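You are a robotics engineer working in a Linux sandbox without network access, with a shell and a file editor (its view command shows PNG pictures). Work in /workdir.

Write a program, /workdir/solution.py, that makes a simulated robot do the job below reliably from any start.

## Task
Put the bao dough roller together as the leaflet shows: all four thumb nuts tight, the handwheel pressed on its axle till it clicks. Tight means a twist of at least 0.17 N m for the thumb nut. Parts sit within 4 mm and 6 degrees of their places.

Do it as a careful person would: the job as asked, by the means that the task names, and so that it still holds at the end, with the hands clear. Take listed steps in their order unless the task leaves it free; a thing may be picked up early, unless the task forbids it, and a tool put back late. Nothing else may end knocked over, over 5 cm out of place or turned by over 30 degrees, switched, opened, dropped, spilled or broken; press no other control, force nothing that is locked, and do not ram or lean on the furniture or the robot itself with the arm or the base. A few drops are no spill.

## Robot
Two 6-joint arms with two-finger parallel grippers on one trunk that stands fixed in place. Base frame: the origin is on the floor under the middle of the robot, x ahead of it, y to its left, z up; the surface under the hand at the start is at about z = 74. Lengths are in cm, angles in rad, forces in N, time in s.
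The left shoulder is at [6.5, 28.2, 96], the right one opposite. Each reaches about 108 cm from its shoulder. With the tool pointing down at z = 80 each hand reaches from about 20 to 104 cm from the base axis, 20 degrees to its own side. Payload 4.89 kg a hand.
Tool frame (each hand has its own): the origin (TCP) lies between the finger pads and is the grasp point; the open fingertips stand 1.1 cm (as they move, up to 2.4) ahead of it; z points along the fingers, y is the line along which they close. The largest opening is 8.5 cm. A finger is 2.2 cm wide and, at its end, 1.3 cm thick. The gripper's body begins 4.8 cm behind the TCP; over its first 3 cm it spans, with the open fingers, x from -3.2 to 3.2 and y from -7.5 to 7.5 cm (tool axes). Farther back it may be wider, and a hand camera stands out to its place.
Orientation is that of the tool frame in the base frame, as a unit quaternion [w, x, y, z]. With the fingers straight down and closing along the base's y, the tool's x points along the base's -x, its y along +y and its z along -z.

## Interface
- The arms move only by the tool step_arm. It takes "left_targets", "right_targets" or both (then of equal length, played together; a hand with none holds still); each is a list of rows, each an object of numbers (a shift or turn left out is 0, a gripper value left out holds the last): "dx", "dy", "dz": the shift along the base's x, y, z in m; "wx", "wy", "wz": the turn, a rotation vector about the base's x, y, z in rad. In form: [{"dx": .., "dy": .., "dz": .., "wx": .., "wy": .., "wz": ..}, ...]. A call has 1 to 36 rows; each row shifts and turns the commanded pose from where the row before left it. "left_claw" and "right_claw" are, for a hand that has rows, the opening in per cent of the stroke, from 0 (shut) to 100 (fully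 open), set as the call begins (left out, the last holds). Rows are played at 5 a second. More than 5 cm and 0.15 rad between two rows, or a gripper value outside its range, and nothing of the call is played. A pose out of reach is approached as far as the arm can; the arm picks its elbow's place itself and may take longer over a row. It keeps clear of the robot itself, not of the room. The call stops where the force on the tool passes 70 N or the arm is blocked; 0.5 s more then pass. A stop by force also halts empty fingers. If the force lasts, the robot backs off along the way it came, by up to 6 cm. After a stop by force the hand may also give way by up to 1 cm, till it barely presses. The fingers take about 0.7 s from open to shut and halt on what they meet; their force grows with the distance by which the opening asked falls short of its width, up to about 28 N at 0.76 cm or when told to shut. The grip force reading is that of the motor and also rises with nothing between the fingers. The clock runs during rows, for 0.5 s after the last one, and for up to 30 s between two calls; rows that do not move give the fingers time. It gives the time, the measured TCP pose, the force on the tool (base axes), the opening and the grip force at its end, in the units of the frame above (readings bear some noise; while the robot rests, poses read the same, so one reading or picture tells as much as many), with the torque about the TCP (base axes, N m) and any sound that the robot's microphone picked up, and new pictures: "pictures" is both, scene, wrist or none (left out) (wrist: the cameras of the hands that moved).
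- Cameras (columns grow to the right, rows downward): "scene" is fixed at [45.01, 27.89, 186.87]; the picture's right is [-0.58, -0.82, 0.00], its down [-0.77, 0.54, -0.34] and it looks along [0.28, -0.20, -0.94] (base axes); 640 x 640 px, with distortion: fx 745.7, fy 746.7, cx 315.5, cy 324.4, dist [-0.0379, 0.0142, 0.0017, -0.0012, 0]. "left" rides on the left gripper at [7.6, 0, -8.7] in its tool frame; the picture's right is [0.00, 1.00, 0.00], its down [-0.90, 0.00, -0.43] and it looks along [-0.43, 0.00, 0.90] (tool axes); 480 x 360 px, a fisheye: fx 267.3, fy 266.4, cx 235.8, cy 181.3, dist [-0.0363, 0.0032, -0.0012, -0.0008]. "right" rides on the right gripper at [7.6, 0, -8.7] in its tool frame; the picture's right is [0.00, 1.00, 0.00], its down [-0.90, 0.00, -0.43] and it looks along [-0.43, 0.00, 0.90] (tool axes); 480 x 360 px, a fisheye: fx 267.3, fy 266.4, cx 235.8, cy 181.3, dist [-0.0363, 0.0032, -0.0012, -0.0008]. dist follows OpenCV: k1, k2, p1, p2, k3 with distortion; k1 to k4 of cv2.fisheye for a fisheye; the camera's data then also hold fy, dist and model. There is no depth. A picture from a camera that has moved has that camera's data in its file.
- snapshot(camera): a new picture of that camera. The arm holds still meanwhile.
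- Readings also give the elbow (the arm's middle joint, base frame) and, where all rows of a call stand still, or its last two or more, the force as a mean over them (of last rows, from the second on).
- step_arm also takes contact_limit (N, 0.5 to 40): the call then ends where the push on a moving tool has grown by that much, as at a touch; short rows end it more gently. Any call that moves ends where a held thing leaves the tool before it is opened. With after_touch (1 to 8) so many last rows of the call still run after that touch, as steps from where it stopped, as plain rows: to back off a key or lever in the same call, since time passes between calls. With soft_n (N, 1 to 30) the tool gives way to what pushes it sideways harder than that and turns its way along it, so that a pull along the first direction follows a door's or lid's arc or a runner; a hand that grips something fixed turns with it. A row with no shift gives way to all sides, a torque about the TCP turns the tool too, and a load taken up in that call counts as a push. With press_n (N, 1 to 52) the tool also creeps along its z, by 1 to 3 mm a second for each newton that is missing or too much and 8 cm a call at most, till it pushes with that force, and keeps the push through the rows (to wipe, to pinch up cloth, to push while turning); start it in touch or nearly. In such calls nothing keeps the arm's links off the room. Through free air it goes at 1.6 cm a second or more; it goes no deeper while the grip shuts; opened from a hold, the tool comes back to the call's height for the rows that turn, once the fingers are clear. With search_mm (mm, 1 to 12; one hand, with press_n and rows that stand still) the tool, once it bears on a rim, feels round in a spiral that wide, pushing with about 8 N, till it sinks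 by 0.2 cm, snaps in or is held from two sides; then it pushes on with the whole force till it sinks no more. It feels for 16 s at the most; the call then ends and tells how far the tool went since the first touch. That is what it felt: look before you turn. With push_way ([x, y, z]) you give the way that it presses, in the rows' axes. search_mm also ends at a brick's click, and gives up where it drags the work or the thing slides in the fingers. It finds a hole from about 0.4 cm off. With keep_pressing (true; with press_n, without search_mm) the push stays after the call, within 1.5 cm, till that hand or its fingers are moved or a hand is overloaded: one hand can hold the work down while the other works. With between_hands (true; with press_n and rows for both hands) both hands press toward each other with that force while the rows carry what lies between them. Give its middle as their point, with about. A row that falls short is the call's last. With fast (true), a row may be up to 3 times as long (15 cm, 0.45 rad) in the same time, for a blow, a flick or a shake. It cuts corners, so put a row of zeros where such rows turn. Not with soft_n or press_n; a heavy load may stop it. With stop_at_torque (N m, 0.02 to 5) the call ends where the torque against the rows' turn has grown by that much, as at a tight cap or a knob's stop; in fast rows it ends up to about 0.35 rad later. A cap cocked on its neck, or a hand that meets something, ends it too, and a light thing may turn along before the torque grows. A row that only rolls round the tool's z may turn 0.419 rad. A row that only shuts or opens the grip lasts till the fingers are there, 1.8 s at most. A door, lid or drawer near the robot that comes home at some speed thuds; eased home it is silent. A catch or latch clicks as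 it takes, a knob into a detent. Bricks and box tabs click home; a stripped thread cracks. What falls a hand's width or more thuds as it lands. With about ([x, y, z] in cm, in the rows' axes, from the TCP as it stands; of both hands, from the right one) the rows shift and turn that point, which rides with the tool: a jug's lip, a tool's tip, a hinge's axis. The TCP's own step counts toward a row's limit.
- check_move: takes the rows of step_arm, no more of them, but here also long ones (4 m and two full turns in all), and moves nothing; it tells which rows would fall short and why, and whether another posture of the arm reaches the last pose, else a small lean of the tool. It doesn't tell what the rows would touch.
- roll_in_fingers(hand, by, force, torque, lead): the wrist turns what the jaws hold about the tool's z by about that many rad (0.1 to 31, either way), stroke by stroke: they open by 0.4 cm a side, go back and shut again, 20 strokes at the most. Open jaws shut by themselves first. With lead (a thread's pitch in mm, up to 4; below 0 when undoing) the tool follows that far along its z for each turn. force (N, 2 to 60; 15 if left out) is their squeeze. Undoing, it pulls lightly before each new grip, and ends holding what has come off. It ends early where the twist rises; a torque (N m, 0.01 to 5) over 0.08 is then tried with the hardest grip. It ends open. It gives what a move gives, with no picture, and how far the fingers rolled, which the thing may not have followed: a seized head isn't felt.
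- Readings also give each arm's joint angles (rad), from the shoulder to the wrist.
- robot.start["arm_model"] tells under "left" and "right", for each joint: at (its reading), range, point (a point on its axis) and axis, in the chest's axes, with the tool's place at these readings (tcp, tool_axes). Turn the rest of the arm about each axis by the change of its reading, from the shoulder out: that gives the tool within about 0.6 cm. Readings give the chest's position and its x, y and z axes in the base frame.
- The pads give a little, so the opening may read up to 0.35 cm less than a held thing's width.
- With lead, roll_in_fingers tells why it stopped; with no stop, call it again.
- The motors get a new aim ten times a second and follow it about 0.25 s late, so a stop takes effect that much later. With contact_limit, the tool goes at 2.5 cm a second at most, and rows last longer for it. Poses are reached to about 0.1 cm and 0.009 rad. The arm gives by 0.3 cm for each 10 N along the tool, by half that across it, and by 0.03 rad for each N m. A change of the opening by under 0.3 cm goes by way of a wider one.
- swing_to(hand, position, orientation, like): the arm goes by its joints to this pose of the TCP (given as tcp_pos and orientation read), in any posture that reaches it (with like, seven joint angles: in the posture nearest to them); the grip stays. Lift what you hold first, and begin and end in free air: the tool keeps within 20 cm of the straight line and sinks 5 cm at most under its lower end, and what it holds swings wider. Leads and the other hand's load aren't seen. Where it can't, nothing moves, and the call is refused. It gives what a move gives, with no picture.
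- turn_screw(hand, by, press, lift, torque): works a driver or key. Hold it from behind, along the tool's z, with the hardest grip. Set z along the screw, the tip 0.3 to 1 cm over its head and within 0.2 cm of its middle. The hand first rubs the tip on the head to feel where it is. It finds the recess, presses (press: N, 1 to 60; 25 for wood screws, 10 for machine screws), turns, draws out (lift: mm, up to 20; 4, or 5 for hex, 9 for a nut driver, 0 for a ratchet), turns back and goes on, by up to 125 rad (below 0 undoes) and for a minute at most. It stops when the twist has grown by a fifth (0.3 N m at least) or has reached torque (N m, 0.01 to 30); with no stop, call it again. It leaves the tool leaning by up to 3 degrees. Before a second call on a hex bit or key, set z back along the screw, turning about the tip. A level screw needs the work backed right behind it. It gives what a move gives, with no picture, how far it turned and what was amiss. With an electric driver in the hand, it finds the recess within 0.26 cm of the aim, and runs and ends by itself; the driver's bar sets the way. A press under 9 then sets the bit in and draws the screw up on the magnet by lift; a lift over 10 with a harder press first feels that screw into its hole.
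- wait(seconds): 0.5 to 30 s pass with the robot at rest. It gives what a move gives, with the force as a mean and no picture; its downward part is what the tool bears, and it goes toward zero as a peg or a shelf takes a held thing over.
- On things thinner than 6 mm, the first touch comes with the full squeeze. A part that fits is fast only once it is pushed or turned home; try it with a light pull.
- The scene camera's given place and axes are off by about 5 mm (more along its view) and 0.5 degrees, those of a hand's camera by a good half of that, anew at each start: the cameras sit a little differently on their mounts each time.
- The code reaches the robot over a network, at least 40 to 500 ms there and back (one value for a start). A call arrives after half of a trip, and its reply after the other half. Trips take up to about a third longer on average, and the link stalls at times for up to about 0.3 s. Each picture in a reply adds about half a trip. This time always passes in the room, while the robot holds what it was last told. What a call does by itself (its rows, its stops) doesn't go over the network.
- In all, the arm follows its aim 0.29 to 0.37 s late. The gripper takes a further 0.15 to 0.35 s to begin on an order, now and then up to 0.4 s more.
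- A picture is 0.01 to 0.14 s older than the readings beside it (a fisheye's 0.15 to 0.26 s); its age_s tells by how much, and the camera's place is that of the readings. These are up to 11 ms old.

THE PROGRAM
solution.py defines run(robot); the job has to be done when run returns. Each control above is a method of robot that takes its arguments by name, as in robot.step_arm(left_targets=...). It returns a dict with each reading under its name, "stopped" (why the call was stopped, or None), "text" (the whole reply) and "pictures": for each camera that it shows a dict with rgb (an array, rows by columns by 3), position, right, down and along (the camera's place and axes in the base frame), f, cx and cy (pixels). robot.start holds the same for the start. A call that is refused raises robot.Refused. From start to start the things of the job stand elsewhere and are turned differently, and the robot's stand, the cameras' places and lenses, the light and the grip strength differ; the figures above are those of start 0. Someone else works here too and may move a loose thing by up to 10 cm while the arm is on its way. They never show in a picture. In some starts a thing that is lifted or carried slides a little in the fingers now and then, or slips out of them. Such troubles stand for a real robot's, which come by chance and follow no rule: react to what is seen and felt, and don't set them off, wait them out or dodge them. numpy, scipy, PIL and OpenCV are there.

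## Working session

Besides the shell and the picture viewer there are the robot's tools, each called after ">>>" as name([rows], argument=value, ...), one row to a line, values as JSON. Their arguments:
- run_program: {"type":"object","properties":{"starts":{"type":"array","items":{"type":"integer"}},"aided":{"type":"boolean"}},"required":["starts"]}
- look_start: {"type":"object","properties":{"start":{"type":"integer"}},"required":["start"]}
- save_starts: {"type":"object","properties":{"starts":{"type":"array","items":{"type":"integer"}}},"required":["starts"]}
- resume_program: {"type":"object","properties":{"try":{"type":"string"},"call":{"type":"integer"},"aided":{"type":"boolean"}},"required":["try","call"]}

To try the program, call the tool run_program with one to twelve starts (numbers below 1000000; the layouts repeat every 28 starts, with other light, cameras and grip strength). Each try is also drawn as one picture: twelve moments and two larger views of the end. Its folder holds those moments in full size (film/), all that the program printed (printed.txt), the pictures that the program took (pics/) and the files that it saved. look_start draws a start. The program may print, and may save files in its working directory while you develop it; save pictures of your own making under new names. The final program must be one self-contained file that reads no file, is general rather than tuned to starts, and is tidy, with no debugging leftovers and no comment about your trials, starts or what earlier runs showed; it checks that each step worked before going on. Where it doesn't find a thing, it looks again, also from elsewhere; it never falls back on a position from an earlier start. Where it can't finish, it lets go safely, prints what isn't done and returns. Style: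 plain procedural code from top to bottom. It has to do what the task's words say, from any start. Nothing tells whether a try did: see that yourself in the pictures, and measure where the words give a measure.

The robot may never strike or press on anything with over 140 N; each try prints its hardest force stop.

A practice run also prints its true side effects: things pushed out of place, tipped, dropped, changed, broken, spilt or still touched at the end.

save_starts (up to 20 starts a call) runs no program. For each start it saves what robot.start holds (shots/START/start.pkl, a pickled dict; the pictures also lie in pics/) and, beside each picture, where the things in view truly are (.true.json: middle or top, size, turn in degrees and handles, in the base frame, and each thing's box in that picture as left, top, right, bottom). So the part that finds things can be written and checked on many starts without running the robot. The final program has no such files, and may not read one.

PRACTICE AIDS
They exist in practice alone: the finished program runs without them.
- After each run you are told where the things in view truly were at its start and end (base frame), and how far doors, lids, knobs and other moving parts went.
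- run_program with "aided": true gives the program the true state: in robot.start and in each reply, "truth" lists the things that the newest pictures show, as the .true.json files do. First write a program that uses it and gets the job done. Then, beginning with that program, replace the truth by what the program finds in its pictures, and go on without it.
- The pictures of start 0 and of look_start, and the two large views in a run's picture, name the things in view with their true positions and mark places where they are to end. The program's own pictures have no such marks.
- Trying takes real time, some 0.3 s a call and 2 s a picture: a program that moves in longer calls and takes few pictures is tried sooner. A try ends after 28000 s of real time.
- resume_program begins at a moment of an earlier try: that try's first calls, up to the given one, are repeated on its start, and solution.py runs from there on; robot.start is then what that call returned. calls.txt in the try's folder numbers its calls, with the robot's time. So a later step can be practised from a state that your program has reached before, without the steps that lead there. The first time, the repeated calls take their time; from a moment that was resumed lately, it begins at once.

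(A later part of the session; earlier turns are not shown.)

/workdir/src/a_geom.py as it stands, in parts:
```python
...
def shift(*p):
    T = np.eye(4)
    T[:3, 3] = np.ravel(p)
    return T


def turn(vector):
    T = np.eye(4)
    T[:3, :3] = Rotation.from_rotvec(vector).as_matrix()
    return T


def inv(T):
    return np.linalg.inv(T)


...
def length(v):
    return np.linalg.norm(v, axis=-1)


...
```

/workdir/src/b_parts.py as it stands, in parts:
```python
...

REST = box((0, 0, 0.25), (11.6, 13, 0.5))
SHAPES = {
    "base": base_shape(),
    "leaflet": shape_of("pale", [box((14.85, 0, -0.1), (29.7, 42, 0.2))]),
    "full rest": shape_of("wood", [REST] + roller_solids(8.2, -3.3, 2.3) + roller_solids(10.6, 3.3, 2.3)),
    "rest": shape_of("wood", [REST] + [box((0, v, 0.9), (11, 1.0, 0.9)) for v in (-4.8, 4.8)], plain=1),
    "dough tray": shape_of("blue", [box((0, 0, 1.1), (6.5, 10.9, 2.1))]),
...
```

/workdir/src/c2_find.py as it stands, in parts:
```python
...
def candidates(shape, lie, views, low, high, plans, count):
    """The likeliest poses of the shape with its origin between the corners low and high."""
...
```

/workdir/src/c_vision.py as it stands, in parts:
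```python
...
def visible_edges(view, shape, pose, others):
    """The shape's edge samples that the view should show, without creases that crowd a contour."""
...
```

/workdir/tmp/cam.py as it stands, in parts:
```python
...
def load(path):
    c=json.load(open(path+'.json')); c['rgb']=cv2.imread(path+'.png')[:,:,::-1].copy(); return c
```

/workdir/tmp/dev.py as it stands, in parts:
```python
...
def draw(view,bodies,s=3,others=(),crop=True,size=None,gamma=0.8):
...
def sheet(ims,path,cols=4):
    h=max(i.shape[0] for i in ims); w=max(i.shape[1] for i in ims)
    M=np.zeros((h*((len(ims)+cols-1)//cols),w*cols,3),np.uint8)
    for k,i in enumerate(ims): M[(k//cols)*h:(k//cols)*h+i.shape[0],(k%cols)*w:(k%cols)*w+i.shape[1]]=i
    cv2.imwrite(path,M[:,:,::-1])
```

```bash
cd /workdir; cat src/c_vision.py src/c2_find.py src/d_motion.py
```

```text
# ---------------------------------------------------------------- pictures

def make_view(picture, tool_pose, mount, gap):
    """A hand camera's picture with the camera's pose and with what the fingers leave clear of it."""
    view = {"image": cv2.GaussianBlur(picture["rgb"].astype(np.float32), (0, 0), 0.6),
            "focal": np.array([picture["f"], picture["fy"]]), "centre": np.array([picture["cx"], picture["cy"]]),
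            "dist": picture["dist"], "pose": tool_pose @ mount, "tool": tool_pose, "fingers": gripper(gap)}
    height, width = view["image"].shape[:2]
    clear = in_picture(view, np.stack(np.meshgrid(np.arange(width), np.arange(height)), -1)).astype(np.uint8)
    for centre, half, _ in view["fingers"]:
        rim = carry(tool_pose, rims((centre, half + 0.15, None), 1.0)[:, :3])
        cv2.fillConvexPoly(clear, cv2.convexHull(project(view, rim).astype(np.int32)), 0)
    view["clear"] = clear.astype(np.float32)
    pixels = view["image"][clear > 0][::7]
    view["table colour"] = np.median(pixels[np.ptp(pixels, axis=1) < 0.3 * pixels.max(1)], axis=0)
    return view


def project(view, points):
    """Pixels of base-frame points in a hand camera's fisheye picture."""
    p = (points - view["pose"][:3, 3]) @ view["pose"][:3, :3]
    radius = np.hypot(p[..., 0], p[..., 1]) + 1e-9
    angle = np.minimum(np.arctan2(radius, p[..., 2]), 1.4)
    bent = angle * np.polyval([*view["dist"][::-1], 1], angle ** 2) / radius
    return p[..., :2] * bent[..., None] * view["focal"] + view["centre"]


def sample(image, pixels):
    """The image at pixels of the shape (rows, columns, 2)."""
    return cv2.remap(image, pixels.astype(np.float32), None, cv2.INTER_LINEAR, borderMode=cv2.BORDER_REPLICATE)


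def in_picture(view, pixels):
    height, width = view["image"].shape[:2]
    inside = (pixels > 4).all(-1) & (pixels < [width - 5, height - 5]).all(-1)
    return inside & (length(pixels - view["centre"]) < view["focal"][0])


def in_sight(view, points, others):
    """Which points lie in the picture, behind neither the fingers nor the other (shape, pose) bodies."""
    eye = view["pose"][:3, 3]
    seen = in_picture(view, project(view, points))
    for solids, pose, grow in [(view["fingers"], view["tool"], 0.08)] + [(s["solids"], p, 0.0) for s, p in others]:
        back = inv(pose)
        seen &= ~hidden(solids, carry(back, points), carry(back, eye), grow)
    return seen


def visible_edges(view, shape, pose, others):
    """The shape's edge samples that the view should show, without creases that crowd a contour."""
    eye = carry(inv(pose), view["pose"][:3, 3])
    edges = outline(shape, eye)
    edges = edges[~hidden(shape["solids"], edges[:, :3], eye)]
    edges = edges[in_sight(view, carry(pose, edges[:, :3]), others)]
    points = edges[:, :3]
    crease = edges[:, 6] > 0
    crease &= hidden(shape["solids"], points, points + 0.4 * unit(points - eye), -0.005)
    pixels = project(view, carry(pose, points))
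    along = unit(project(view, carry(pose, points + 0.01 * edges[:, 3:6])) - pixels)
    crowded = ((length(pixels[crease, None] - pixels[~crease]) < 4.5)
               & (np.abs(along[crease] @ along[~crease].T) > 0.9)).any(1)
    return np.delete(edges, np.flatnonzero(crease)[crowded], 0)


def match_edges(view, edges, pose, reach):
    """Search across each edge sample, up to reach pixels, for the picture's edge.

    Gives the samples' points, how their pixel moves across the edge with the point,
    the offsets found and the edges' strengths from 0 to 1.
    """
    points = carry(pose, edges[:, :3])
    pixels = project(view, points)
    slope = np.stack([project(view, points + 0.01 * a) - pixels for a in (X, Y, Z)], -1) / 0.01
    along = unit(np.einsum("nij,nj->ni", slope, edges[:, 3:6] @ pose[:3, :3].T))
    across = along[:, ::-1] * [1, -1]
    steps = np.arange(-reach - 1, reach + 1.1, 0.5)
    probe = pixels[:, None] + steps[:, None] * across[:, None]
    change = [sum(sample(view["image"], probe + s * along[:, None] + d * across[:, None]) for s in (-1, 0, 1))
              for d in (-0.6, 0.6)]
    contrast = length(change[1] - change[0]) / (change[0].mean((1, 2))[:, None] + 90)
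    peak = (contrast[:, 1:-1] >= contrast[:, :-2]) & (contrast[:, 1:-1] > contrast[:, 2:])
    merit = peak * contrast[:, 1:-1] * np.exp(-0.5 * (steps[1:-1] / (0.7 * reach)) ** 2)
    rows, best = np.arange(len(points)), merit.argmax(1) + 1
    before, top, after = (contrast[rows, best + k] for k in (-1, 0, 1))
    offset = steps[best] + 0.25 * np.clip((after - before) / (2 * top - before - after + 1e-9), -1, 1)
    strength = peak.any(1) * np.clip((top - 0.02) / 0.06, 0, 1)
    return points, np.einsum("ni,nij->nj", across, slope), offset, strength


def leverage(pose, points, slope):
    """How the matched edges move in the picture as the pose shifts along and turns about its own axes."""
    slope = slope @ pose[:3, :3]
    return np.hstack([slope, np.cross(carry(inv(pose), points), slope)])


def solve(J, offset, strength, reach, stiffness, moved):
    """The step that best explains the offsets, wrong matches aside, and the share of edges that it explains."""
    step = np.zeros(J.shape[1])
    for _ in range(4):
        weighted = J.T * strength / (1 + ((offset - J @ step) / (0.25 * reach)) ** 2) ** 2 / reach
        step = np.linalg.solve(weighted @ J + np.diag(stiffness), weighted @ offset - stiffness * moved)
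    return step, float(np.mean(strength * np.exp(-(offset - J @ step) ** 2)))


def fit(shape, pose, views, leeway, others=(), reaches=(6, 6, 4, 4, 3, 2, 2, 2), axes=None):
    """Move the pose till the shape's edges lie on those of the pictures.

    leeway: how far it may move along and about each of the axes (a frame; level and at its origin if left out).
    Gives the pose and the share of its edges that were found.
    """
    start = shift(pose[:3, 3]) if axes is None else axes
    frame, own = start, inv(start) @ pose
    stiffness = 1 / (np.array(leeway, float) + 1e-5) ** 2
    for k, reach in enumerate(reaches):
        pose = frame @ own
        if k % 3 == 0:
            edges = [visible_edges(view, shape, pose, others) for view in views]
        if sum(len(e) for e in edges) < 12:
            return pose, 0.0
        found = [match_edges(view, e, pose, reach) for view, e in zip(views, edges) if len(e)]
        points, slope, offset, strength = map(np.concatenate, zip(*found))
        moved = inv(start) @ frame
        step, support = solve(leverage(frame, points, slope), offset, strength, reach, stiffness,
                              np.r_[moved[:3, 3], rotvec(moved)])
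        frame = frame @ nudge(step)
    return frame @ own, support


def calibrate(views, base):
    """Fit the base's pose and the camera's true place on its mount to views from all sides."""
    shape, correction = SHAPES["base"], np.eye(4)
    stiffness = 1 / np.array([3, 3, 1e-3, 1e-5, 1e-5, 0.2] + [0.4] * 3 + [0.006] * 3) ** 2
    for reach in (14, 14, 10, 10, 7, 7, 5, 4, 3, 3, 2, 2, 2):
        found = []
        for view in views:
            view = {**view, "pose": view["pose"] @ correction}
            edges = visible_edges(view, shape, base, ())
            if len(edges):
                points, slope, offset, strength = match_edges(view, edges, base, reach)
                J = [leverage(pose, points, sign * slope) for pose, sign in ((base, 1), (view["pose"], -1))]
                found.append((np.hstack(J), offset, strength))
        J, offset, strength = map(np.concatenate, zip(*found))
        moved = np.r_[np.zeros(6), correction[:3, 3], rotvec(correction)]
        step, support = solve(J, offset, strength, reach, stiffness, moved)
        base, correction = base @ nudge(step[:6]), correction @ nudge(step[6:])
    return base, correction, support


# ---------------------------------------------------------------- finding things on the table

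CELL = 0.25
COLOURS = ("red", "blue", "gold", "wood", "dark", "pale", "grey")


def colour_maps(image, table_colour):
    """How much each pixel is of each of the COLOURS, from 0 to 1; the table counts as grey."""
    red, green, blue = np.moveaxis(np.log((image + 6) / (table_colour + 6)), -1, 0)
    warm, yellow, light = red - green, green - blue, (red + green + blue) / 3
    plain = 1 - (np.hypot(warm, yellow) - 0.15) / 0.15
    maps = [(warm - 0.35) / 0.25,
            (blue - red - 0.3) / 0.25,
            np.minimum((yellow - 0.3) / 0.25, (0.7 - warm) / 0.2),
            np.minimum((yellow - 0.15) / 0.15, (0.6 - warm) / 0.2),
            np.minimum((-light - 0.35) / 0.35, plain + 1),
            np.minimum((light + 0.15) / 0.3, plain),
            np.minimum((light + 0.9) / 0.3, plain)]
    return np.clip(np.stack(maps, -1), 0, 1).astype(np.float32)


def plan_view(views, low, high, height):
    """The plane at this height from above, averaged over the views: edges by 8 directions, then COLOURS."""
    xs, ys = (np.arange(low[k], high[k], CELL) for k in (0, 1))
    points = np.stack(np.broadcast_arrays(xs[:, None], ys, TABLE + height), -1)
    total = np.zeros((len(xs), len(ys), 8 + len(COLOURS)), np.float32)
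    weights = np.full((len(xs), len(ys), 1), 0.02, np.float32)
    angles = np.arange(8, dtype=np.float32) * np.pi / 4
    for view in views:
        pixels = project(view, points).astype(np.float32)
        steep = np.clip(unit(view["pose"][:3, 3] - points)[..., 2:], 0, 1).astype(np.float32)
        weight = sample(view["clear"], pixels)[..., None] * steep ** 4
        image = sample(view["image"], pixels)
        gx, gy = (cv2.Sobel(image, -1, *d) / (4 * image.mean(-1, keepdims=True) + 120) for d in ((0, 1), (1, 0)))
        a, b = (gx * gx - gy * gy).sum(-1, keepdims=True), (2 * gx * gy).sum(-1, keepdims=True)
        size = np.hypot(a, b) + 1e-9
        aligned = np.maximum((a * np.cos(angles) + b * np.sin(angles)) / size, 0) ** 2
        edges = cv2.dilate(aligned * np.clip((np.sqrt(size) - 0.03) / 0.12, 0, 1), np.ones((3, 3)))
        total += weight * np.dstack([edges, colour_maps(image, view["table colour"])])
        weights += weight
    return total / weights


def stencil(shape, lie):
    """Level edges and some points of the upper surface of a shape that lies on the table in this way."""
    back = inv(lie)
    eye = carry(back, 1000 * Z)
    edges = outline(shape, eye)
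    edges = edges[~hidden(shape["solids"], edges[:, :3] + 0.5 * back[:3, 2], eye, 0.03)]
    points, along = carry(lie, edges[:, :3]), edges[:, 3:6] @ lie[:3, :3].T
    keep = np.flatnonzero((np.abs(along[:, 2]) < 0.5) & (points[:, 2] < 7))
    keep = keep[::len(keep) // 120 + 1]
    span = length(points[keep, :2]).max()
    grid = np.linspace(-span, span, 48)
    column = np.stack(np.meshgrid(grid, grid, np.arange(6.6, 0, -0.15), indexing="ij"), -1)
    inside = distance(shape["solids"], carry(back, column)) < 0.05
    covered = inside.any(-1) & ~inside[..., 0]
    covered = cv2.erode(covered.astype(np.uint8), np.ones((3, 3))) > 0
    surface = column[covered][np.arange(covered.sum()), inside[covered].argmax(-1)]
    surface = surface[np.random.default_rng(0).permutation(len(surface))[:24]]
    return points[keep], np.arctan2(along[keep, 0], -along[keep, 1]), surface, span


def candidates(shape, lie, views, low, high, plans, count):
    """The likeliest poses of the shape with its origin between the corners low and high."""
    points, normals, surface, span = stencil(shape, lie)
    margin = 13
    points = np.vstack([surface, points])
    levels, level = np.unique((points[:, 2] / 0.7).round() * 0.7, return_inverse=True)
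    for height in levels:
        if height not in plans:
            plans[height] = plan_view(views, low - margin, high + margin, height)
    maps = np.stack([plans[height] for height in levels])
    spots = np.stack(np.meshgrid(*(np.arange(margin, high[k] - low[k] + margin, 2 * CELL) / CELL for k in (0, 1)),
                                 indexing="ij"), -1).reshape(-1, 2).round().astype(int)
    strides = np.array(maps.strides) // maps.itemsize
    starts, n = spots @ strides[1:3], len(surface)
    best, best_yaw = np.zeros(len(spots)), np.zeros(len(spots))
    for yaw in np.linspace(-np.pi, np.pi, int(10 * span) + 8, endpoint=False):
        cells = (carry(turn(yaw * Z), points)[:, :2] / CELL).round().astype(int)
        channel = np.r_[[8 + COLOURS.index(shape["colour"])] * n, ((normals + yaw) * 8 / np.pi).round().astype(int) % 8]
        index = level * strides[0] + cells @ strides[1:3] + channel
        colour = maps.take(starts[:, None] + index[:n], mode="clip").mean(1)
        likely = np.flatnonzero(colour > 0.3)
        score = colour[likely] * maps.take(starts[likely, None] + index[n:], mode="clip").mean(1)
        better = score > best[likely]
        best[likely[better]], best_yaw[likely[better]] = score[better], yaw
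    poses = []
    while len(poses) < count and best.max() > 0.1:
        k = best.argmax()
        poses.append(shift(*(spots[k] * CELL + low - margin), TABLE) @ turn(best_yaw[k] * Z) @ lie)
        if DEBUG: print('      cand',poses[-1][:2,3],round(np.degrees(best_yaw[k])),best[k].round(2))
        best[length(spots - spots[k]) * CELL < 1.5] = 0
    return poses


# ---------------------------------------------------------------- moving

SIDE = {"left": 1, "right": -1}
DOWN = turn(np.pi * Y)
state = {}


class Trouble(Exception):
    """A step did not work."""


def order(control, **arguments):
    state["reading"] = getattr(state["robot"], control)(**arguments)
    return state["reading"]


def tool(hand):
    w, *xyz = state["reading"][hand + "_orientation"]
    return shift(state["reading"][hand + "_tcp_pos"]) @ turn(Rotation.from_quat([*xyz, w]).as_rotvec())


def finger_gap(hand):
    return state["reading"][hand + "_finger_gap"]


def hand_pose(position, yaw=0.0, lean=(0, 0, 0)):
    """Fingers down, turned about the vertical by yaw and then by the level rotation vector lean."""
    return shift(position) @ turn(lean) @ turn(yaw * Z) @ DOWN


def yaw_and_lean(pose):
    lean = unit(np.cross(-Z, pose[:3, 2])) * np.arccos(np.clip(-pose[2, 2], -1, 1))
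    upright = turn(-lean) @ pose
    return np.arctan2(-upright[0, 1], upright[1, 1]), lean


def spare_reach(hand, pose):
    """How far the arm is from fully stretched at this pose; below 0 where it cannot take the pose."""
    wrist = pose[:3, 3] - 24.2 * pose[:3, 2] - [6, 42 * SIDE[hand], 96]
    out = length(wrist[:2])
    if out < 28:
        return -1.0
    heading = np.arctan2(wrist[1], wrist[0]) + SIDE[hand] * np.arcsin(13.4 / out)
    across = np.array([-np.sin(heading), np.cos(heading), 0])
    yaw = yaw_and_lean(pose)[0]
    if abs(yaw - heading) > 2.75 or abs(yaw) > 3.0 or abs(across @ pose[:3, 2]) > 0.93:
        return -1.0
    return 81.7 - length(wrist + 13.4 * SIDE[hand] * across - 10 * unit(np.cross(pose[:3, 2], across)))


def way(a, b, step):
    """Poses from a to b, a row apart, that turn the wrist the way its range allows."""
    start, end = (np.hstack([pose[:3, 3], *yaw_and_lean(pose)]) for pose in (a, b))
    change = end - start
    n = int(max(length(change[:3]) / step, (abs(change[3]) + length(change[4:])) / 0.14)) + 1
    return [hand_pose(q[:3], q[3], q[4:]) for q in np.linspace(start, end, n + 1)[1:]]


def move(hand, *poses, step=4.0, gap=None, rest=0, **options):
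    """Lead the hand through the poses, then keep it still for rest rows. Gives why it stopped early, or None."""
    path = [state["aim"][hand]]
    for pose in poses:
        path += way(path[-1], pose, step)
    path += path[-1:] * rest
    if gap is not None:
        options[hand + "_claw"] = float(np.clip(100 * gap / 8.5, 0, 100))
    pictures = options.pop("pictures", "none")
    while len(path) > 1:
        rows = [dict(zip(("dx", "dy", "dz", "wx", "wy", "wz"),
                         np.r_[(b[:3, 3] - a[:3, 3]) / 100, rotvec(b @ inv(a))].round(6).tolist()))
                for a, b in zip(path[:36], path[1:])]
        path = path[len(rows):]
        reading = order("step_arm", **{hand + "_targets": rows}, **options,
                        pictures=pictures if len(path) == 1 else "none")
        miss = inv(path[0]) @ tool(hand)
        if reading["stopped"] or length(miss[:3, 3]) > 1.0:
            state["aim"][hand] = tool(hand)
            return reading["stopped"] or "out of reach"
        # Half of what the arm misses its aim by is made up for in the next move.
        state["aim"][hand] = path[0] @ nudge(np.r_[miss[:3, 3], rotvec(miss)] / 2)
    return None
```

```bash
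cd /workdir; cat tmp/dev.py tmp/survey_run.py tmp/t3.py
```

```text
import pickle,sys,glob,json,time
import numpy as np
np.set_printoptions(precision=3,suppress=True,linewidth=200)
DEBUG=0
MOUNT=nudge(np.array([7.63,0,-8.68,-0.3487,-0.3487,1.5415]))
def toolof(r,h):
    w,*xyz=r[h+'_orientation']; return shift(r[h+'_tcp_pos'])@turn(Rotation.from_quat([*xyz,w]).as_rotvec())
def viewof(r,h,mount=MOUNT):
    v=make_view(r['pictures'][h],toolof(r,h),mount,r[h+'_finger_gap']); v['rgb']=r['pictures'][h]['rgb']; return v
def mkview(c,gap=8.5):
    C=shift(c['position']); C[:3,:3]=Rotation.from_matrix(np.array([c['right'],c['down'],c['along']]).T).as_matrix()
    M=nudge(np.array([7.64,0,-8.67,-0.3491,-0.3490,1.5406]))
    im=cv2.GaussianBlur(c['rgb'].astype(np.float32),(0,0),0.6)
    return dict(pose=C,given=C.copy(),tool=C@inv(M),focal=np.array([c['f'],c['fy']]),centre=np.array([c['cx'],c['cy']]),dist=np.array(c['dist']),image=im,rgb=c['rgb'],fingers=gripper(gap))
def loadpic(path):
    c=json.load(open(path+'.json')); c['rgb']=cv2.imread(path+'.png')[:,:,::-1].copy(); return c
def draw(view,bodies,s=3,others=(),crop=True,size=None,gamma=0.8):
    im=cv2.resize((255*(view['rgb']/255.)**gamma).astype(np.uint8),None,fx=s,fy=s,interpolation=cv2.INTER_CUBIC)
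    allp=[]
    for shape,pose in bodies:
        e=visible_edges(view,shape,pose,others)
        if not len(e): continue
        px=(project(view,carry(pose,e[:,:3]))+0.5)*s-0.5; allp.append(px)
        for p in px: cv2.circle(im,(int(p[0]*8),int(p[1]*8)),8,(0,255,0),-1,cv2.LINE_AA,3)
    if crop and allp:
        a=np.vstack(allp); c=(a.min(0)+a.max(0))/2; r=(a.max(0)-a.min(0)).max()/2+8*s
        im=cv2.getRectSubPix(im,(int(2*r),int(2*r)),(float(c[0]),float(c[1])))
    if size: im=cv2.resize(im,(size,size) if crop else (size,size*3//4),interpolation=cv2.INTER_AREA)
    return im
def sheet(ims,path,cols=4):
    h=max(i.shape[0] for i in ims); w=max(i.shape[1] for i in ims)
    M=np.zeros((h*((len(ims)+cols-1)//cols),w*cols,3),np.uint8)
    for k,i in enumerate(ims): M[(k//cols)*h:(k//cols)*h+i.shape[0],(k%cols)*w:(k%cols)*w+i.shape[1]]=i
    cv2.imwrite(path,M[:,:,::-1])
import pickle
def run(robot):
    state.update(robot=robot,reading=robot.start,aim={})
    for h in SIDE: state['aim'][h]=tool(h)
    log=[]
    T=robot.start['truth']
    def shot(h,*poses):
        why=move(h,*poses,rest=2,pictures='wrist')
        if why: print(h,why,poses[-1][:3,3])
        log.append((h,dict(state['reading'])))
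    move('right',hand_pose((56,-42,102)))
    for h,s in SIDE.items():
        for x,y,lean in ((68,38,0),(88,37,0.2),(86,12,0.2),(68,12,0)):
            shot(h,hand_pose((x,y*s,97),0,-lean*Y))
        if h=='left':
            im=state['reading']['pictures'][h]
            from scipy import ndimage
            rgb=im['rgb'].astype(float); m=(rgb[...,0]>1.7*rgb[...,1])&(rgb[...,0]>60)
            lab,n=ndimage.label(m); k=np.argmax(np.bincount(lab.ravel())[1:])+1
            yy,xx=np.nonzero(lab==k); px=np.stack([xx,yy],1).astype(float)[:,None]
            K=np.array([[im['f'],0,im['cx']],[0,im['fy'],im['cy']],[0,0,1]])
            n=cv2.fisheye.undistortPoints(px,K,np.array(im['dist']))[:,0]
            ray=n[:,:1]*im['right']+n[:,1:]*im['down']+im['along']
            P=im['position']+ray*((74.8-im['position'][2])/ray[:,2:])
            cy=(np.percentile(P[:,1],3)+np.percentile(P[:,1],97))/2; cx=np.percentile(P[:,0],1)+11
            print('base',cx,cy)
        for dx,dy,z,yaw,lean in ((0,0,89,1.57*s,0.1),(-2,0,89,0,0.0),(0,3*s,89,-1.57*s,-0.2)):
            if abs(yaw)>2: continue
            shot(h,hand_pose((cx+dx,cy+dy,z),yaw)@turn(lean*Y))
        move(h,hand_pose((66,20*s,97)),hand_pose((56,42*s,102)))
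    pickle.dump((T,log),open('survey.pkl','wb'))
for f in ('src/a_geom.py','src/b_parts.py','src/c_vision.py','src/c2_find.py','tmp/dev.py'): exec(open('/workdir/'+f).read())
LOW,HIGH=np.array([52.,-56]),np.array([112.,56])
for s in sys.argv[1:]:
    truth,log=pickle.load(open(f'runs/009_start{s}/survey.pkl','rb'))
    t=time.time()
    V=[viewof(r,h) for h,r in log]
    b=candidates(SHAPES['base'],np.eye(4),V[:4],LOW,HIGH,{},1)[0]
    print(s,'base',b[:2,3],rotvec(b)[2].round(3),round(time.time()-t,1))
    mounts={}
    for h,vs in (('left',V[:7]),('right',V[7:])):
        B,c,sup=calibrate(vs,b); mounts[h]=MOUNT@c
        print('  ',h,B[:3,3],rotvec(B)[2].round(4),c[:3,3],rotvec(c)*100,round(sup,2),round(time.time()-t,1))
    V=[viewof(r,h,mounts[h]) for h,r in log]
    pickle.dump((truth,V,B),open(f'tmp/views{s}.pkl','wb'))
```

View /workdir/start0/pics/000_scene.png

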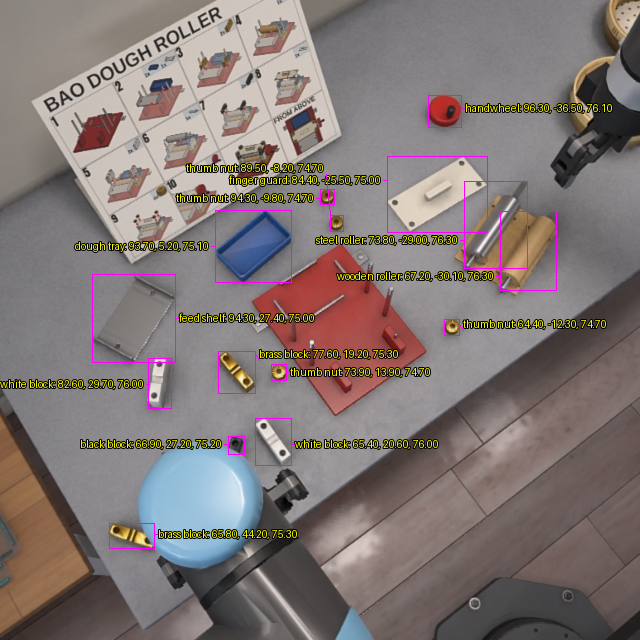

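```bash
cd /workdir; cat > tmp/lib.py <<'EOF'
for f in ('src/a_geom.py','src/b_parts.py','src/c_vision.py','src/c2_find.py','tmp/dev.py'): exec(open('/workdir/'+f).read())
EOF
cat > tmp/t4.py <<'EOF'
exec(open('tmp/lib.py').read())
truth,V,B=pickle.load(open('tmp/views7.pkl','rb'))
for t in truth: print(t)
sheet([cv2.resize(v['rgb'],None,fx=1,fy=1) for v in V[:4]+V[7:11]],'tmp/a.png',4)
EOF
python3 tmp/t4.py | cut -c1-260
```

```text
{'name': 'brass block', 'centre': [76.1, 31.4, 75.3], 'size': [1.6, 6.6, 2.6], 'yaw': 74.0, 'tilt': 0, 'foot_top_z': [74.0, 76.6]}
{'name': 'brass block', 'centre': [77.7, 19.9, 75.3], 'size': [1.6, 6.6, 2.6], 'yaw': -112.0, 'tilt': 0, 'foot_top_z': [74.0, 76.6]}
{'name': 'white block', 'centre': [62.6, 2.0, 76.0], 'size': [1.6, 6.6, 4.0], 'yaw': 6.0, 'tilt': 0, 'foot_top_z': [74.0, 78.0]}
{'name': 'white block', 'centre': [84.4, 36.6, 76.0], 'size': [1.6, 6.6, 4.0], 'yaw': -144.0, 'tilt': 0, 'foot_top_z': [74.0, 78.0]}
{'name': 'black block', 'centre': [65.5, 24.8, 75.2], 'size': [1.6, 6.6, 2.4], 'yaw': 10.0, 'tilt': 0, 'foot_top_z': [74.0, 76.4]}
{'name': 'black block', 'centre': [95.4, -5.6, 75.2], 'size': [1.6, 6.6, 2.4], 'yaw': 136.0, 'tilt': 0, 'foot_top_z': [74.0, 76.4]}
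{'name': 'wooden roller', 'centre': [66.4, -15.0, 76.3], 'size': [3.6, 3.6, 16.4], 'yaw': -17.0, 'tilt': 90, 'foot_top_z': [74.3, 78.2]}
{'name': 'steel roller', 'centre': [72.4, -18.1, 76.3], 'size': [3.6, 3.6, 18.8], 'yaw': -17.0, 'tilt': 90, 'foot_top_z': [74.3, 78.2]}
{'name': 'finger guard', 'centre': [83.7, -35.3, 75.0], 'size': [16.0, 6.6, 2.0], 'yaw': -79.0, 'tilt': 0, 'foot_top_z': [74.0, 76.0]}
{'name': 'feed shelf', 'centre': [99.6, 33.6, 75.0], 'size': [12.0, 7.2, 2.0], 'yaw': 92.0, 'tilt': 0, 'foot_top_z': [74.0, 76.0]}
{'name': 'dough tray', 'centre': [97.3, 13.7, 75.1], 'size': [11.0, 6.6, 2.2], 'yaw': 170.0, 'tilt': 0, 'foot_top_z': [74.0, 76.2]}
{'name': 'thumb nut', 'centre': [88.0, -14.2, 74.7], 'size': [2.2, 2.1, 1.4], 'yaw': -107.0, 'tilt': 0, 'foot_top_z': [74.0, 75.4]}
{'name': 'thumb nut', 'centre': [87.5, 17.9, 74.7], 'size': [2.2, 2.1, 1.4], 'yaw': -12.0, 'tilt': 0, 'foot_top_z': [74.0, 75.4]}
{'name': 'thumb nut', 'centre': [84.7, -19.9, 74.7], 'size': [2.2, 2.1, 1.4], 'yaw': -143.0, 'tilt': 0, 'foot_top_z': [74.0, 75.4]}
{'name': 'thumb nut', 'centre': [81.3, -12.3, 74.7], 'size': [2.2, 2.1, 1.4], 'yaw': -23.0, 'tilt': 0, 'foot_top_z': [74.0, 75.4]}
{'name': 'handwheel', 'centre': [96.5, -29.8, 76.1], 'size': [5.6, 5.6, 4.2], 'yaw': 32.0, 'tilt': 0, 'foot_top_z': [74.0, 78.2]}
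```

View /workdir/tmp/a.png

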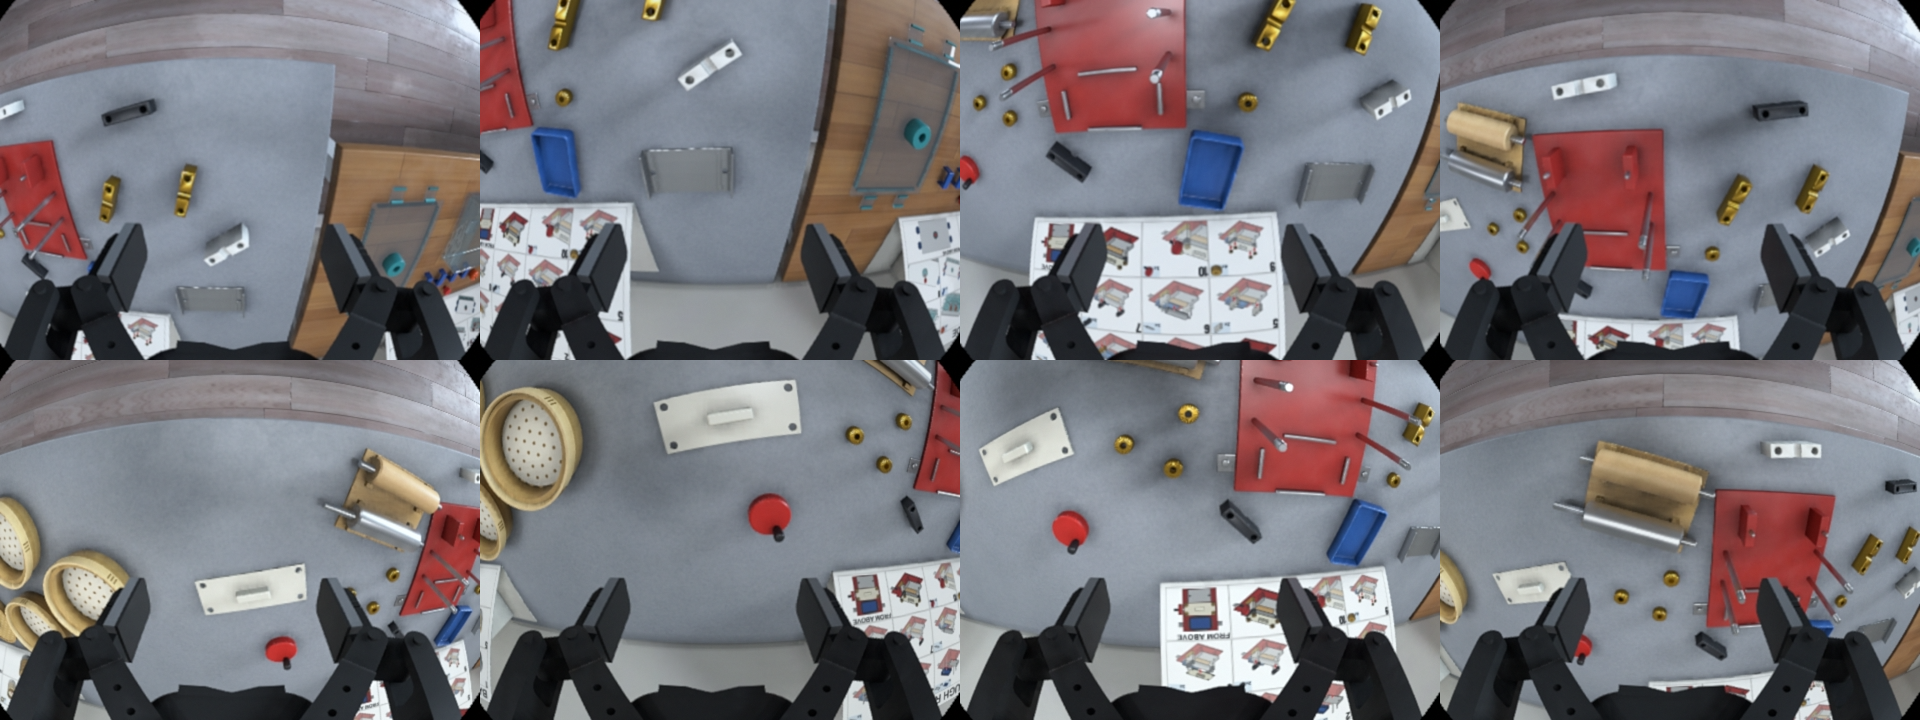

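```bash
cd /workdir; cat > tmp/t5.py <<'EOF'
exec(open('tmp/lib.py').read())
LOW,HIGH=np.array([52.,-56]),np.array([112.,56])
COUNT={'full rest':1,'dough tray':1,'feed shelf':1,'finger guard':1,'handwheel':1,'brass block':2,'white block':2,'black block':2,'thumb nut':4}
for s in sys.argv[1:]:
    truth,V,B=pickle.load(open(f'tmp/views{s}.pkl','rb'))
    SV=V[:4]+V[7:11]
    plans={}
    print('START',s)
    for name,n in COUNT.items():
        t=time.time()
        C=candidates(SHAPES[name],np.eye(4),SV,LOW,HIGH,plans,n+3)
        t1=time.time()-t
        T=[q for q in truth if q['name']==name or (name=='full rest' and 'roller' in q['name'])]
        if name=='full rest': T=[{'centre':np.mean([q['centre'] for q in T],0)}]
        out=[]
        for c in C:
            p,sup=fit(SHAPES[name],c,SV,(1,1,0,0,0,0.3),[(SHAPES['base'],B)],reaches=(6,4,4,3,2,2))
            d=min(length(np.array(q['centre'][:2])-p[:2,3]) for q in T)
            out.append(f"{'*' if d<1 else ''}{sup:.2f}({d:.2f})")
        print('  ',name,' '.join(out),f't {t1:.1f} {time.time()-t:.1f}')
EOF
python3 tmp/t5.py 7 3 13
```

```text
START 7
   full rest *0.49(0.61) *0.25(0.87) 0.40(2.32) 0.22(1.67) t 9.8 11.3
   dough tray *0.63(0.26) 0.48(1.09) 0.49(1.45) 0.26(1.42) t 0.8 1.6
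   feed shelf *0.63(0.02) 0.17(72.65) 0.28(39.87) 0.26(67.93) t 6.3 7.2
   finger guard *0.73(0.08) 0.42(1.34) 0.42(1.52) 0.36(58.67) t 4.6 5.6
   handwheel *0.65(0.03) 0.23(43.42) 0.32(35.89) 0.20(45.01) t 1.7 2.3
   brass block *0.73(0.03) *0.74(0.02) 0.39(1.38) 0.30(1.39) 0.36(1.29) t 0.3 1.1
   white block *0.84(0.04) *0.66(0.08) 0.46(1.39) 0.28(61.57) 0.28(62.32) t 0.7 1.4
   black block *0.71(0.03) *0.81(0.06) 0.48(1.24) 0.27(1.40) 0.51(1.36) t 0.4 1.0
   thumb nut *0.78(0.01) *0.76(0.02) *0.80(0.03) *0.78(0.07) 0.40(12.19) 0.38(8.50) 0.38(17.18) t 0.2 1.0
START 3
   full rest *0.58(0.57) 0.28(1.18) 0.43(1.76) 0.43(1.25) t 8.5 9.9
   dough tray *0.66(0.04) 0.37(1.53) 0.35(1.39) 0.42(1.64) t 0.8 1.6
   feed shelf *0.74(0.08) 0.38(1.42) 0.28(45.92) 0.32(48.21) t 7.4 8.4
   finger guard *0.68(0.11) 0.38(1.28) 0.35(1.53) 0.24(3.03) t 5.0 6.1
   handwheel *0.73(0.09) 0.25(39.31) 0.26(48.26) 0.25(40.55) t 1.8 2.4
   brass block *0.79(0.02) *0.76(0.09) 0.35(1.42) 0.35(1.49) 0.35(1.41) t 0.4 1.1
   white block *0.75(0.06) *0.73(0.03) 0.31(1.32) 0.31(2.63) 0.34(1.47) t 0.9 1.7
   black block *0.89(0.06) *0.81(0.01) 0.29(22.53) 0.50(1.32) 0.37(25.93) t 0.5 1.1
   thumb nut *0.77(0.06) *0.76(0.09) *0.77(0.01) 0.48(25.66) 0.45(21.92) 0.47(24.42) 0.33(22.61) t 0.2 1.0
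START 13
   full rest *0.58(0.67) *0.49(0.49) 0.29(2.40) 0.23(1.39) t 10.1 11.5
   dough tray *0.63(0.16) 0.33(1.34) 0.45(1.25) *0.41(0.98) t 0.9 1.7
   feed shelf *0.57(0.06) 0.23(60.26) 0.22(54.41) 0.28(1.79) t 7.5 8.6
   finger guard *0.66(0.06) 0.35(1.39) 0.35(1.48) 0.24(1.25) t 5.5 6.7
   handwheel *0.66(0.10) 0.27(33.29) 0.23(39.64) 0.33(33.93) t 1.8 2.3
   brass block *0.78(0.05) *0.71(0.04) 0.45(1.35) 0.42(1.32) 0.43(1.41) t 0.4 1.2
   white block *0.70(0.02) *0.61(0.06) 0.35(1.38) 0.35(41.52) 0.41(1.39) t 0.9 1.6
   black block *0.71(0.02) *0.70(0.04) 0.47(1.25) 0.42(2.76) 0.44(1.33) t 0.4 1.0
   thumb nut *0.80(0.05) *0.77(0.07) *0.81(0.08) *0.79(0.10) 0.51(12.89) 0.36(12.61) 0.40(4.89) t 0.2 1.0
```

```bash
cd /workdir; cat > tmp/t4.py <<'EOF'
exec(open('tmp/lib.py').read())
ims=[]
for s in (7,3,13):
    truth,V,B=pickle.load(open(f'tmp/views{s}.pkl','rb'))
    R=[q for q in truth if 'roller' in q['name']]
    print(R)
    c=np.mean([q['centre'] for q in R],0); 
    P=shift(c[0],c[1],74)@turn(np.radians(R[0]['yaw'])*Z)@shift(0,0.6,0)
    p,sup=fit(SHAPES['full rest'],P,V,(1,1,0,0,0,0.3))
    print(inv(P)@p,sup)
    vs=sorted(V,key=lambda v:-len(visible_edges(v,SHAPES['full rest'],p,()))/length(v['pose'][:3,3]-p[:3,3]))
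    for v in vs[:3]: ims.append(draw(v,[(SHAPES['full rest'],p)],s=4,size=560))
sheet(ims,'tmp/a.png',3)
EOF
python3 tmp/t4.py | cut -c1-360
```

```text
[{'name': 'wooden roller', 'centre': [66.4, -15.0, 76.3], 'size': [3.6, 3.6, 16.4], 'yaw': -17.0, 'tilt': 90, 'foot_top_z': [74.3, 78.2]}, {'name': 'steel roller', 'centre': [72.4, -18.1, 76.3], 'size': [3.6, 3.6, 18.8], 'yaw': -17.0, 'tilt': 90, 'foot_top_z': [74.3, 78.2]}]
[[ 1.     0.007 -0.     0.044]
 [-0.007  1.    -0.    -0.072]
 [ 0.     0.     1.     0.   ]
 [ 0.     0.     0.     1.   ]] 0.49034080932352353
[{'name': 'wooden roller', 'centre': [69.7, -36.0, 76.3], 'size': [3.6, 3.6, 16.4], 'yaw': 3.0, 'tilt': 90, 'foot_top_z': [74.3, 78.2]}, {'name': 'steel roller', 'centre': [76.4, -36.9, 76.3], 'size': [3.6, 3.6, 18.8], 'yaw': 3.0, 'tilt': 90, 'foot_top_z': [74.3, 78.2]}]
[[ 1.     0.008 -0.     0.114]
 [-0.008  1.     0.     0.018]
 [ 0.    -0.     1.    -0.   ]
 [ 0.     0.     0.     1.   ]] 0.5766478045014534
[{'name': 'wooden roller', 'centre': [63.9, -28.3, 76.3], 'size': [3.6, 3.6, 16.4], 'yaw': 2.0, 'tilt': 90, 'foot_top_z': [74.3, 78.2]}, {'name': 'steel roller', 'centre': [70.6, -29.3, 76.3], 'size': [3.6, 3.6, 18.8], 'yaw': 2.0, 'tilt': 90, 'foot_top_z': [74.3, 78.2]}]
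[[ 1.    -0.005 -0.     0.05 ]
 [ 0.005  1.     0.     0.096]
 [ 0.    -0.     1.     0.   ]
 [ 0.     0.     0.     1.   ]] 0.5435638553281741
```

View /workdir/tmp/a.png

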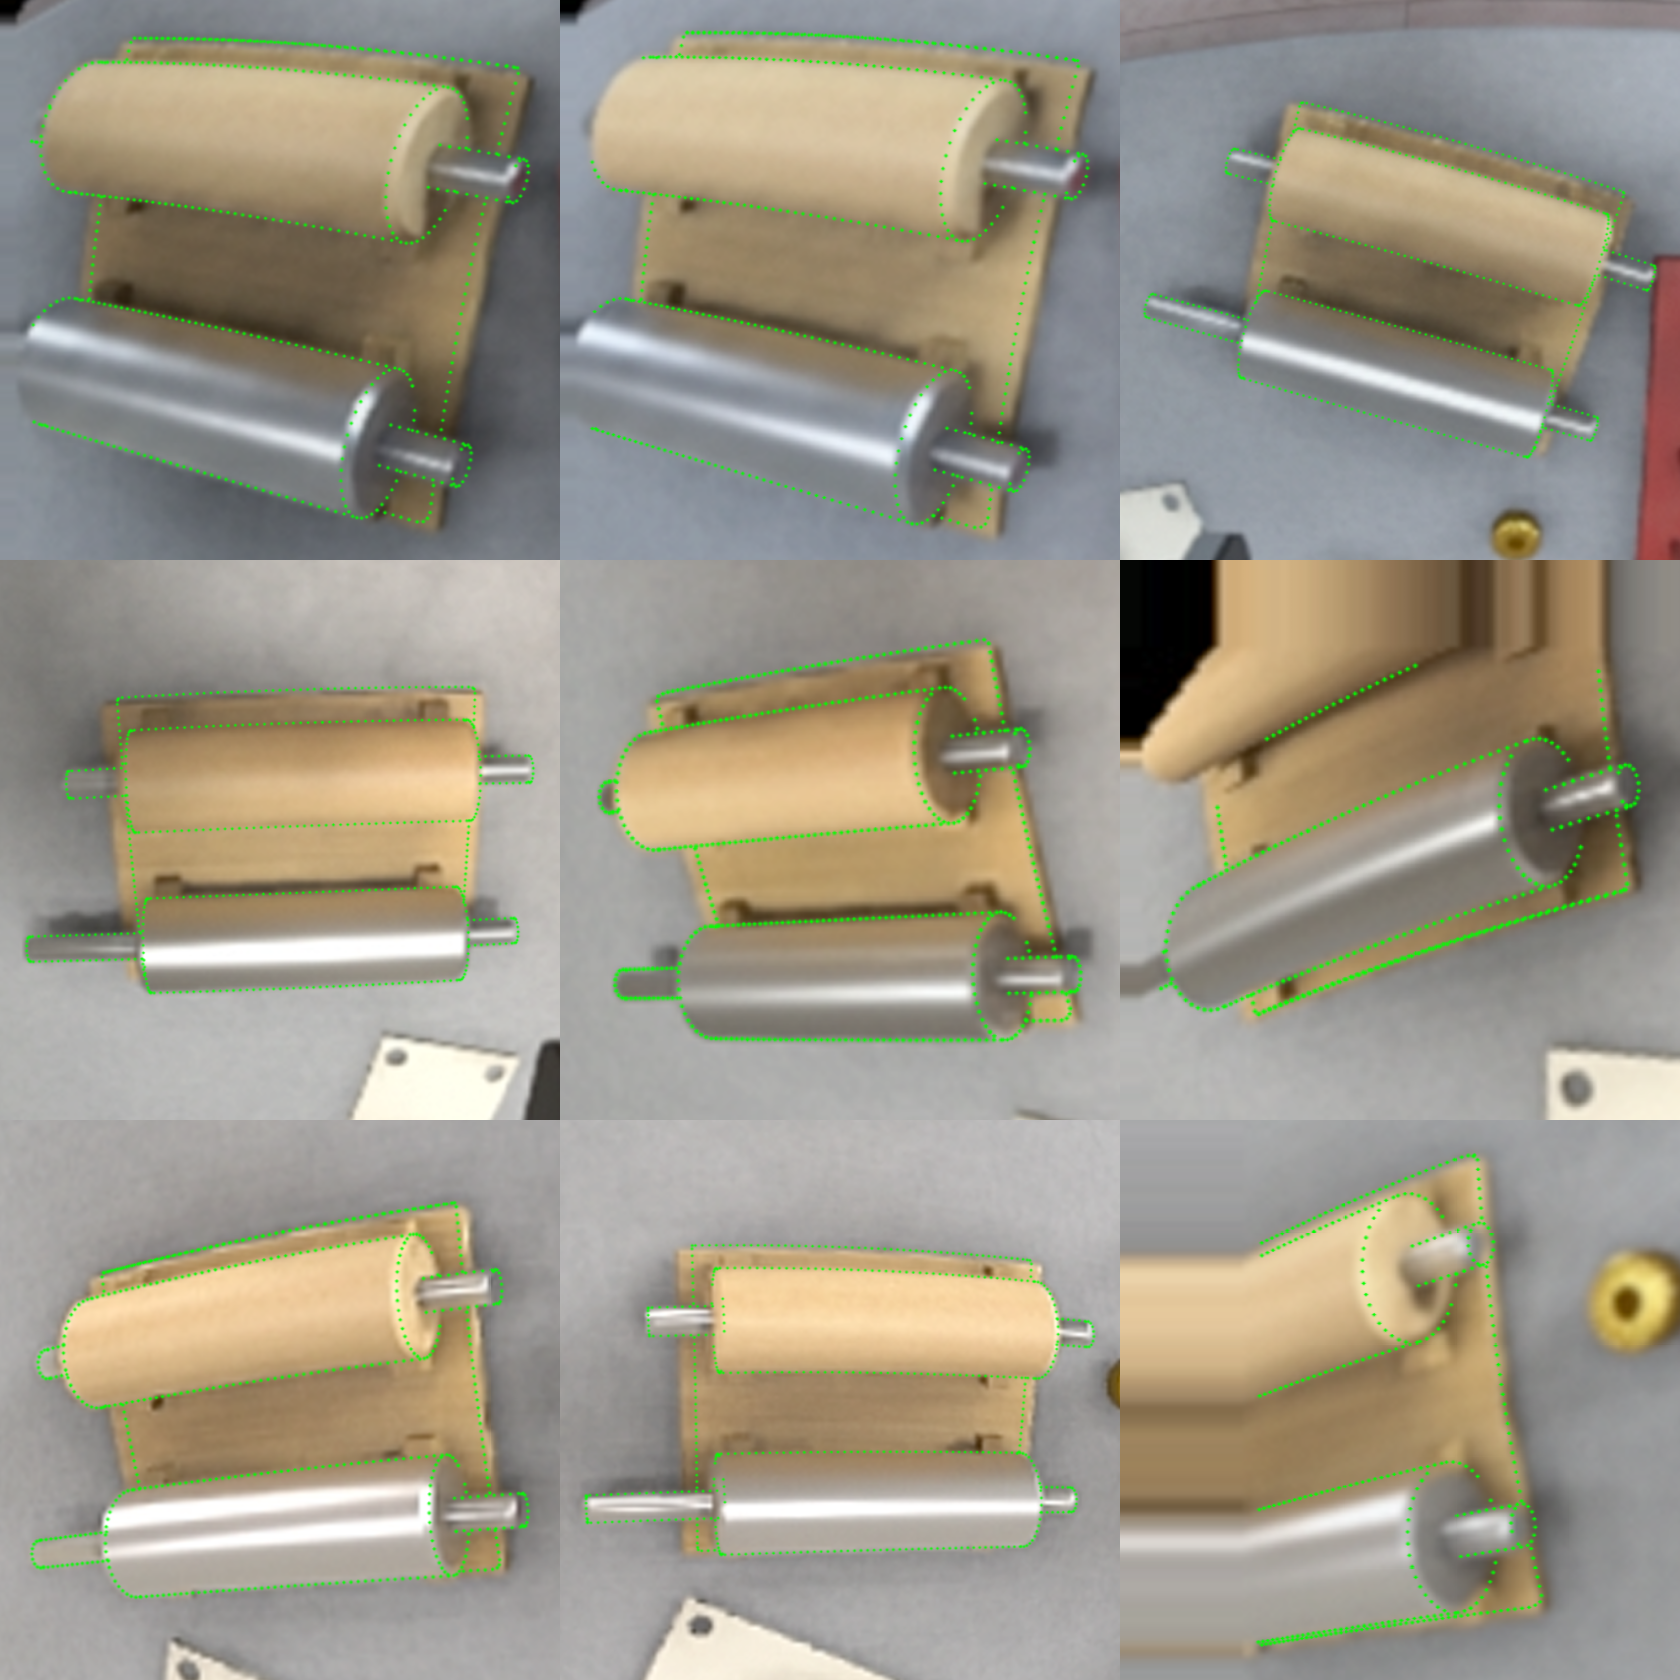

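```bash
cd /workdir; sed -i 's/REST = box((0, 0, 0.25), (11.6, 13, 0.5))/REST = box((0, 0, 0.25), (11.6, 13.8, 0.5))/' src/b_parts.py
sed -i 's/    margin = 13$/    margin = 23/' src/c2_find.py
cat > tmp/t4.py <<'EOF'
exec(open('tmp/lib.py').read())
ims=[]
LOW,HIGH=np.array([52.,-56]),np.array([112.,56])
DEBUG=1
for s in (7,3,13,19,22,27):
    truth,V,B=pickle.load(open(f'tmp/views{s}.pkl','rb'))
    if s==3: print([q['centre'] for q in truth if 'nut' in q['name']],B[:3,3])
    SV=V[:4]+V[7:11]
    t=time.time()
    C=candidates(SHAPES['leaflet'],turn(-np.pi/3*Y),SV,LOW,HIGH,{},2)
    for c in C:
        p,sup=fit(SHAPES['leaflet'],c,SV,(2,2,0,0,0,0.3),[(SHAPES['base'],B)],reaches=(14,14,10,6,4,4,3,2,2))
        print(s,p[:3,3],np.degrees(np.arctan2(-p[0,1],p[1,1])).round(1),round(sup,2),round(time.time()-t,1))
        if c is C[0]: ims+=[draw(v,[(SHAPES['leaflet'],p)],s=2,crop=False,size=480) for v in (V[2],V[9])]
sheet(ims,'tmp/a.png',4)
EOF
python3 tmp/t4.py | cut -c1-360
```

```text
      cand [107.    3.5] -177 0.84
      cand [54.  49.5] -180 0.82
7 [107.224   3.722  74.   ] -176.7 0.55 21.7
7 [54.015 49.322 74.   ] -179.2 0.61 22.0
[[64.2, -17.5, 74.7], [80.1, 4.6, 74.7], [97.1, -20.8, 74.7], [90.4, -38.9, 74.7]] [79.512 -7.963 74.   ]
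      cand [108.  -9.] 178 0.77
      cand [108.   -7.5] 178 0.75
3 [108.795  -8.323  74.   ] -179.9 0.56 21.7
3 [108.795  -8.312  74.   ] -179.9 0.56 22.2
      cand [103.5   0. ] 178 0.88
      cand [103.5  -2. ] -180 0.85
13 [103.897   1.436  74.   ] 179.9 0.54 20.8
13 [103.891  -1.901  74.   ] 179.9 0.54 21.4
      cand [106.  14.] -180 0.8
      cand [106.   15.5] 178 0.76
19 [106.463  14.92   74.   ] 179.6 0.56 15.3
19 [106.464  15.271  74.   ] 179.6 0.58 15.8
      cand [102.5   3.5] -180 0.87
      cand [102.5   2. ] -180 0.83
22 [102.823   3.785  74.   ] -178.8 0.51 11.4
22 [102.842   2.787  74.   ] -178.8 0.51 11.8
      cand [103.5  12.5] 178 0.85
      cand [103.5  11. ] 178 0.83
27 [103.645  13.254  74.   ] 180.0 0.53 17.7
27 [103.644  11.224  74.   ] -180.0 0.54 18.2
```

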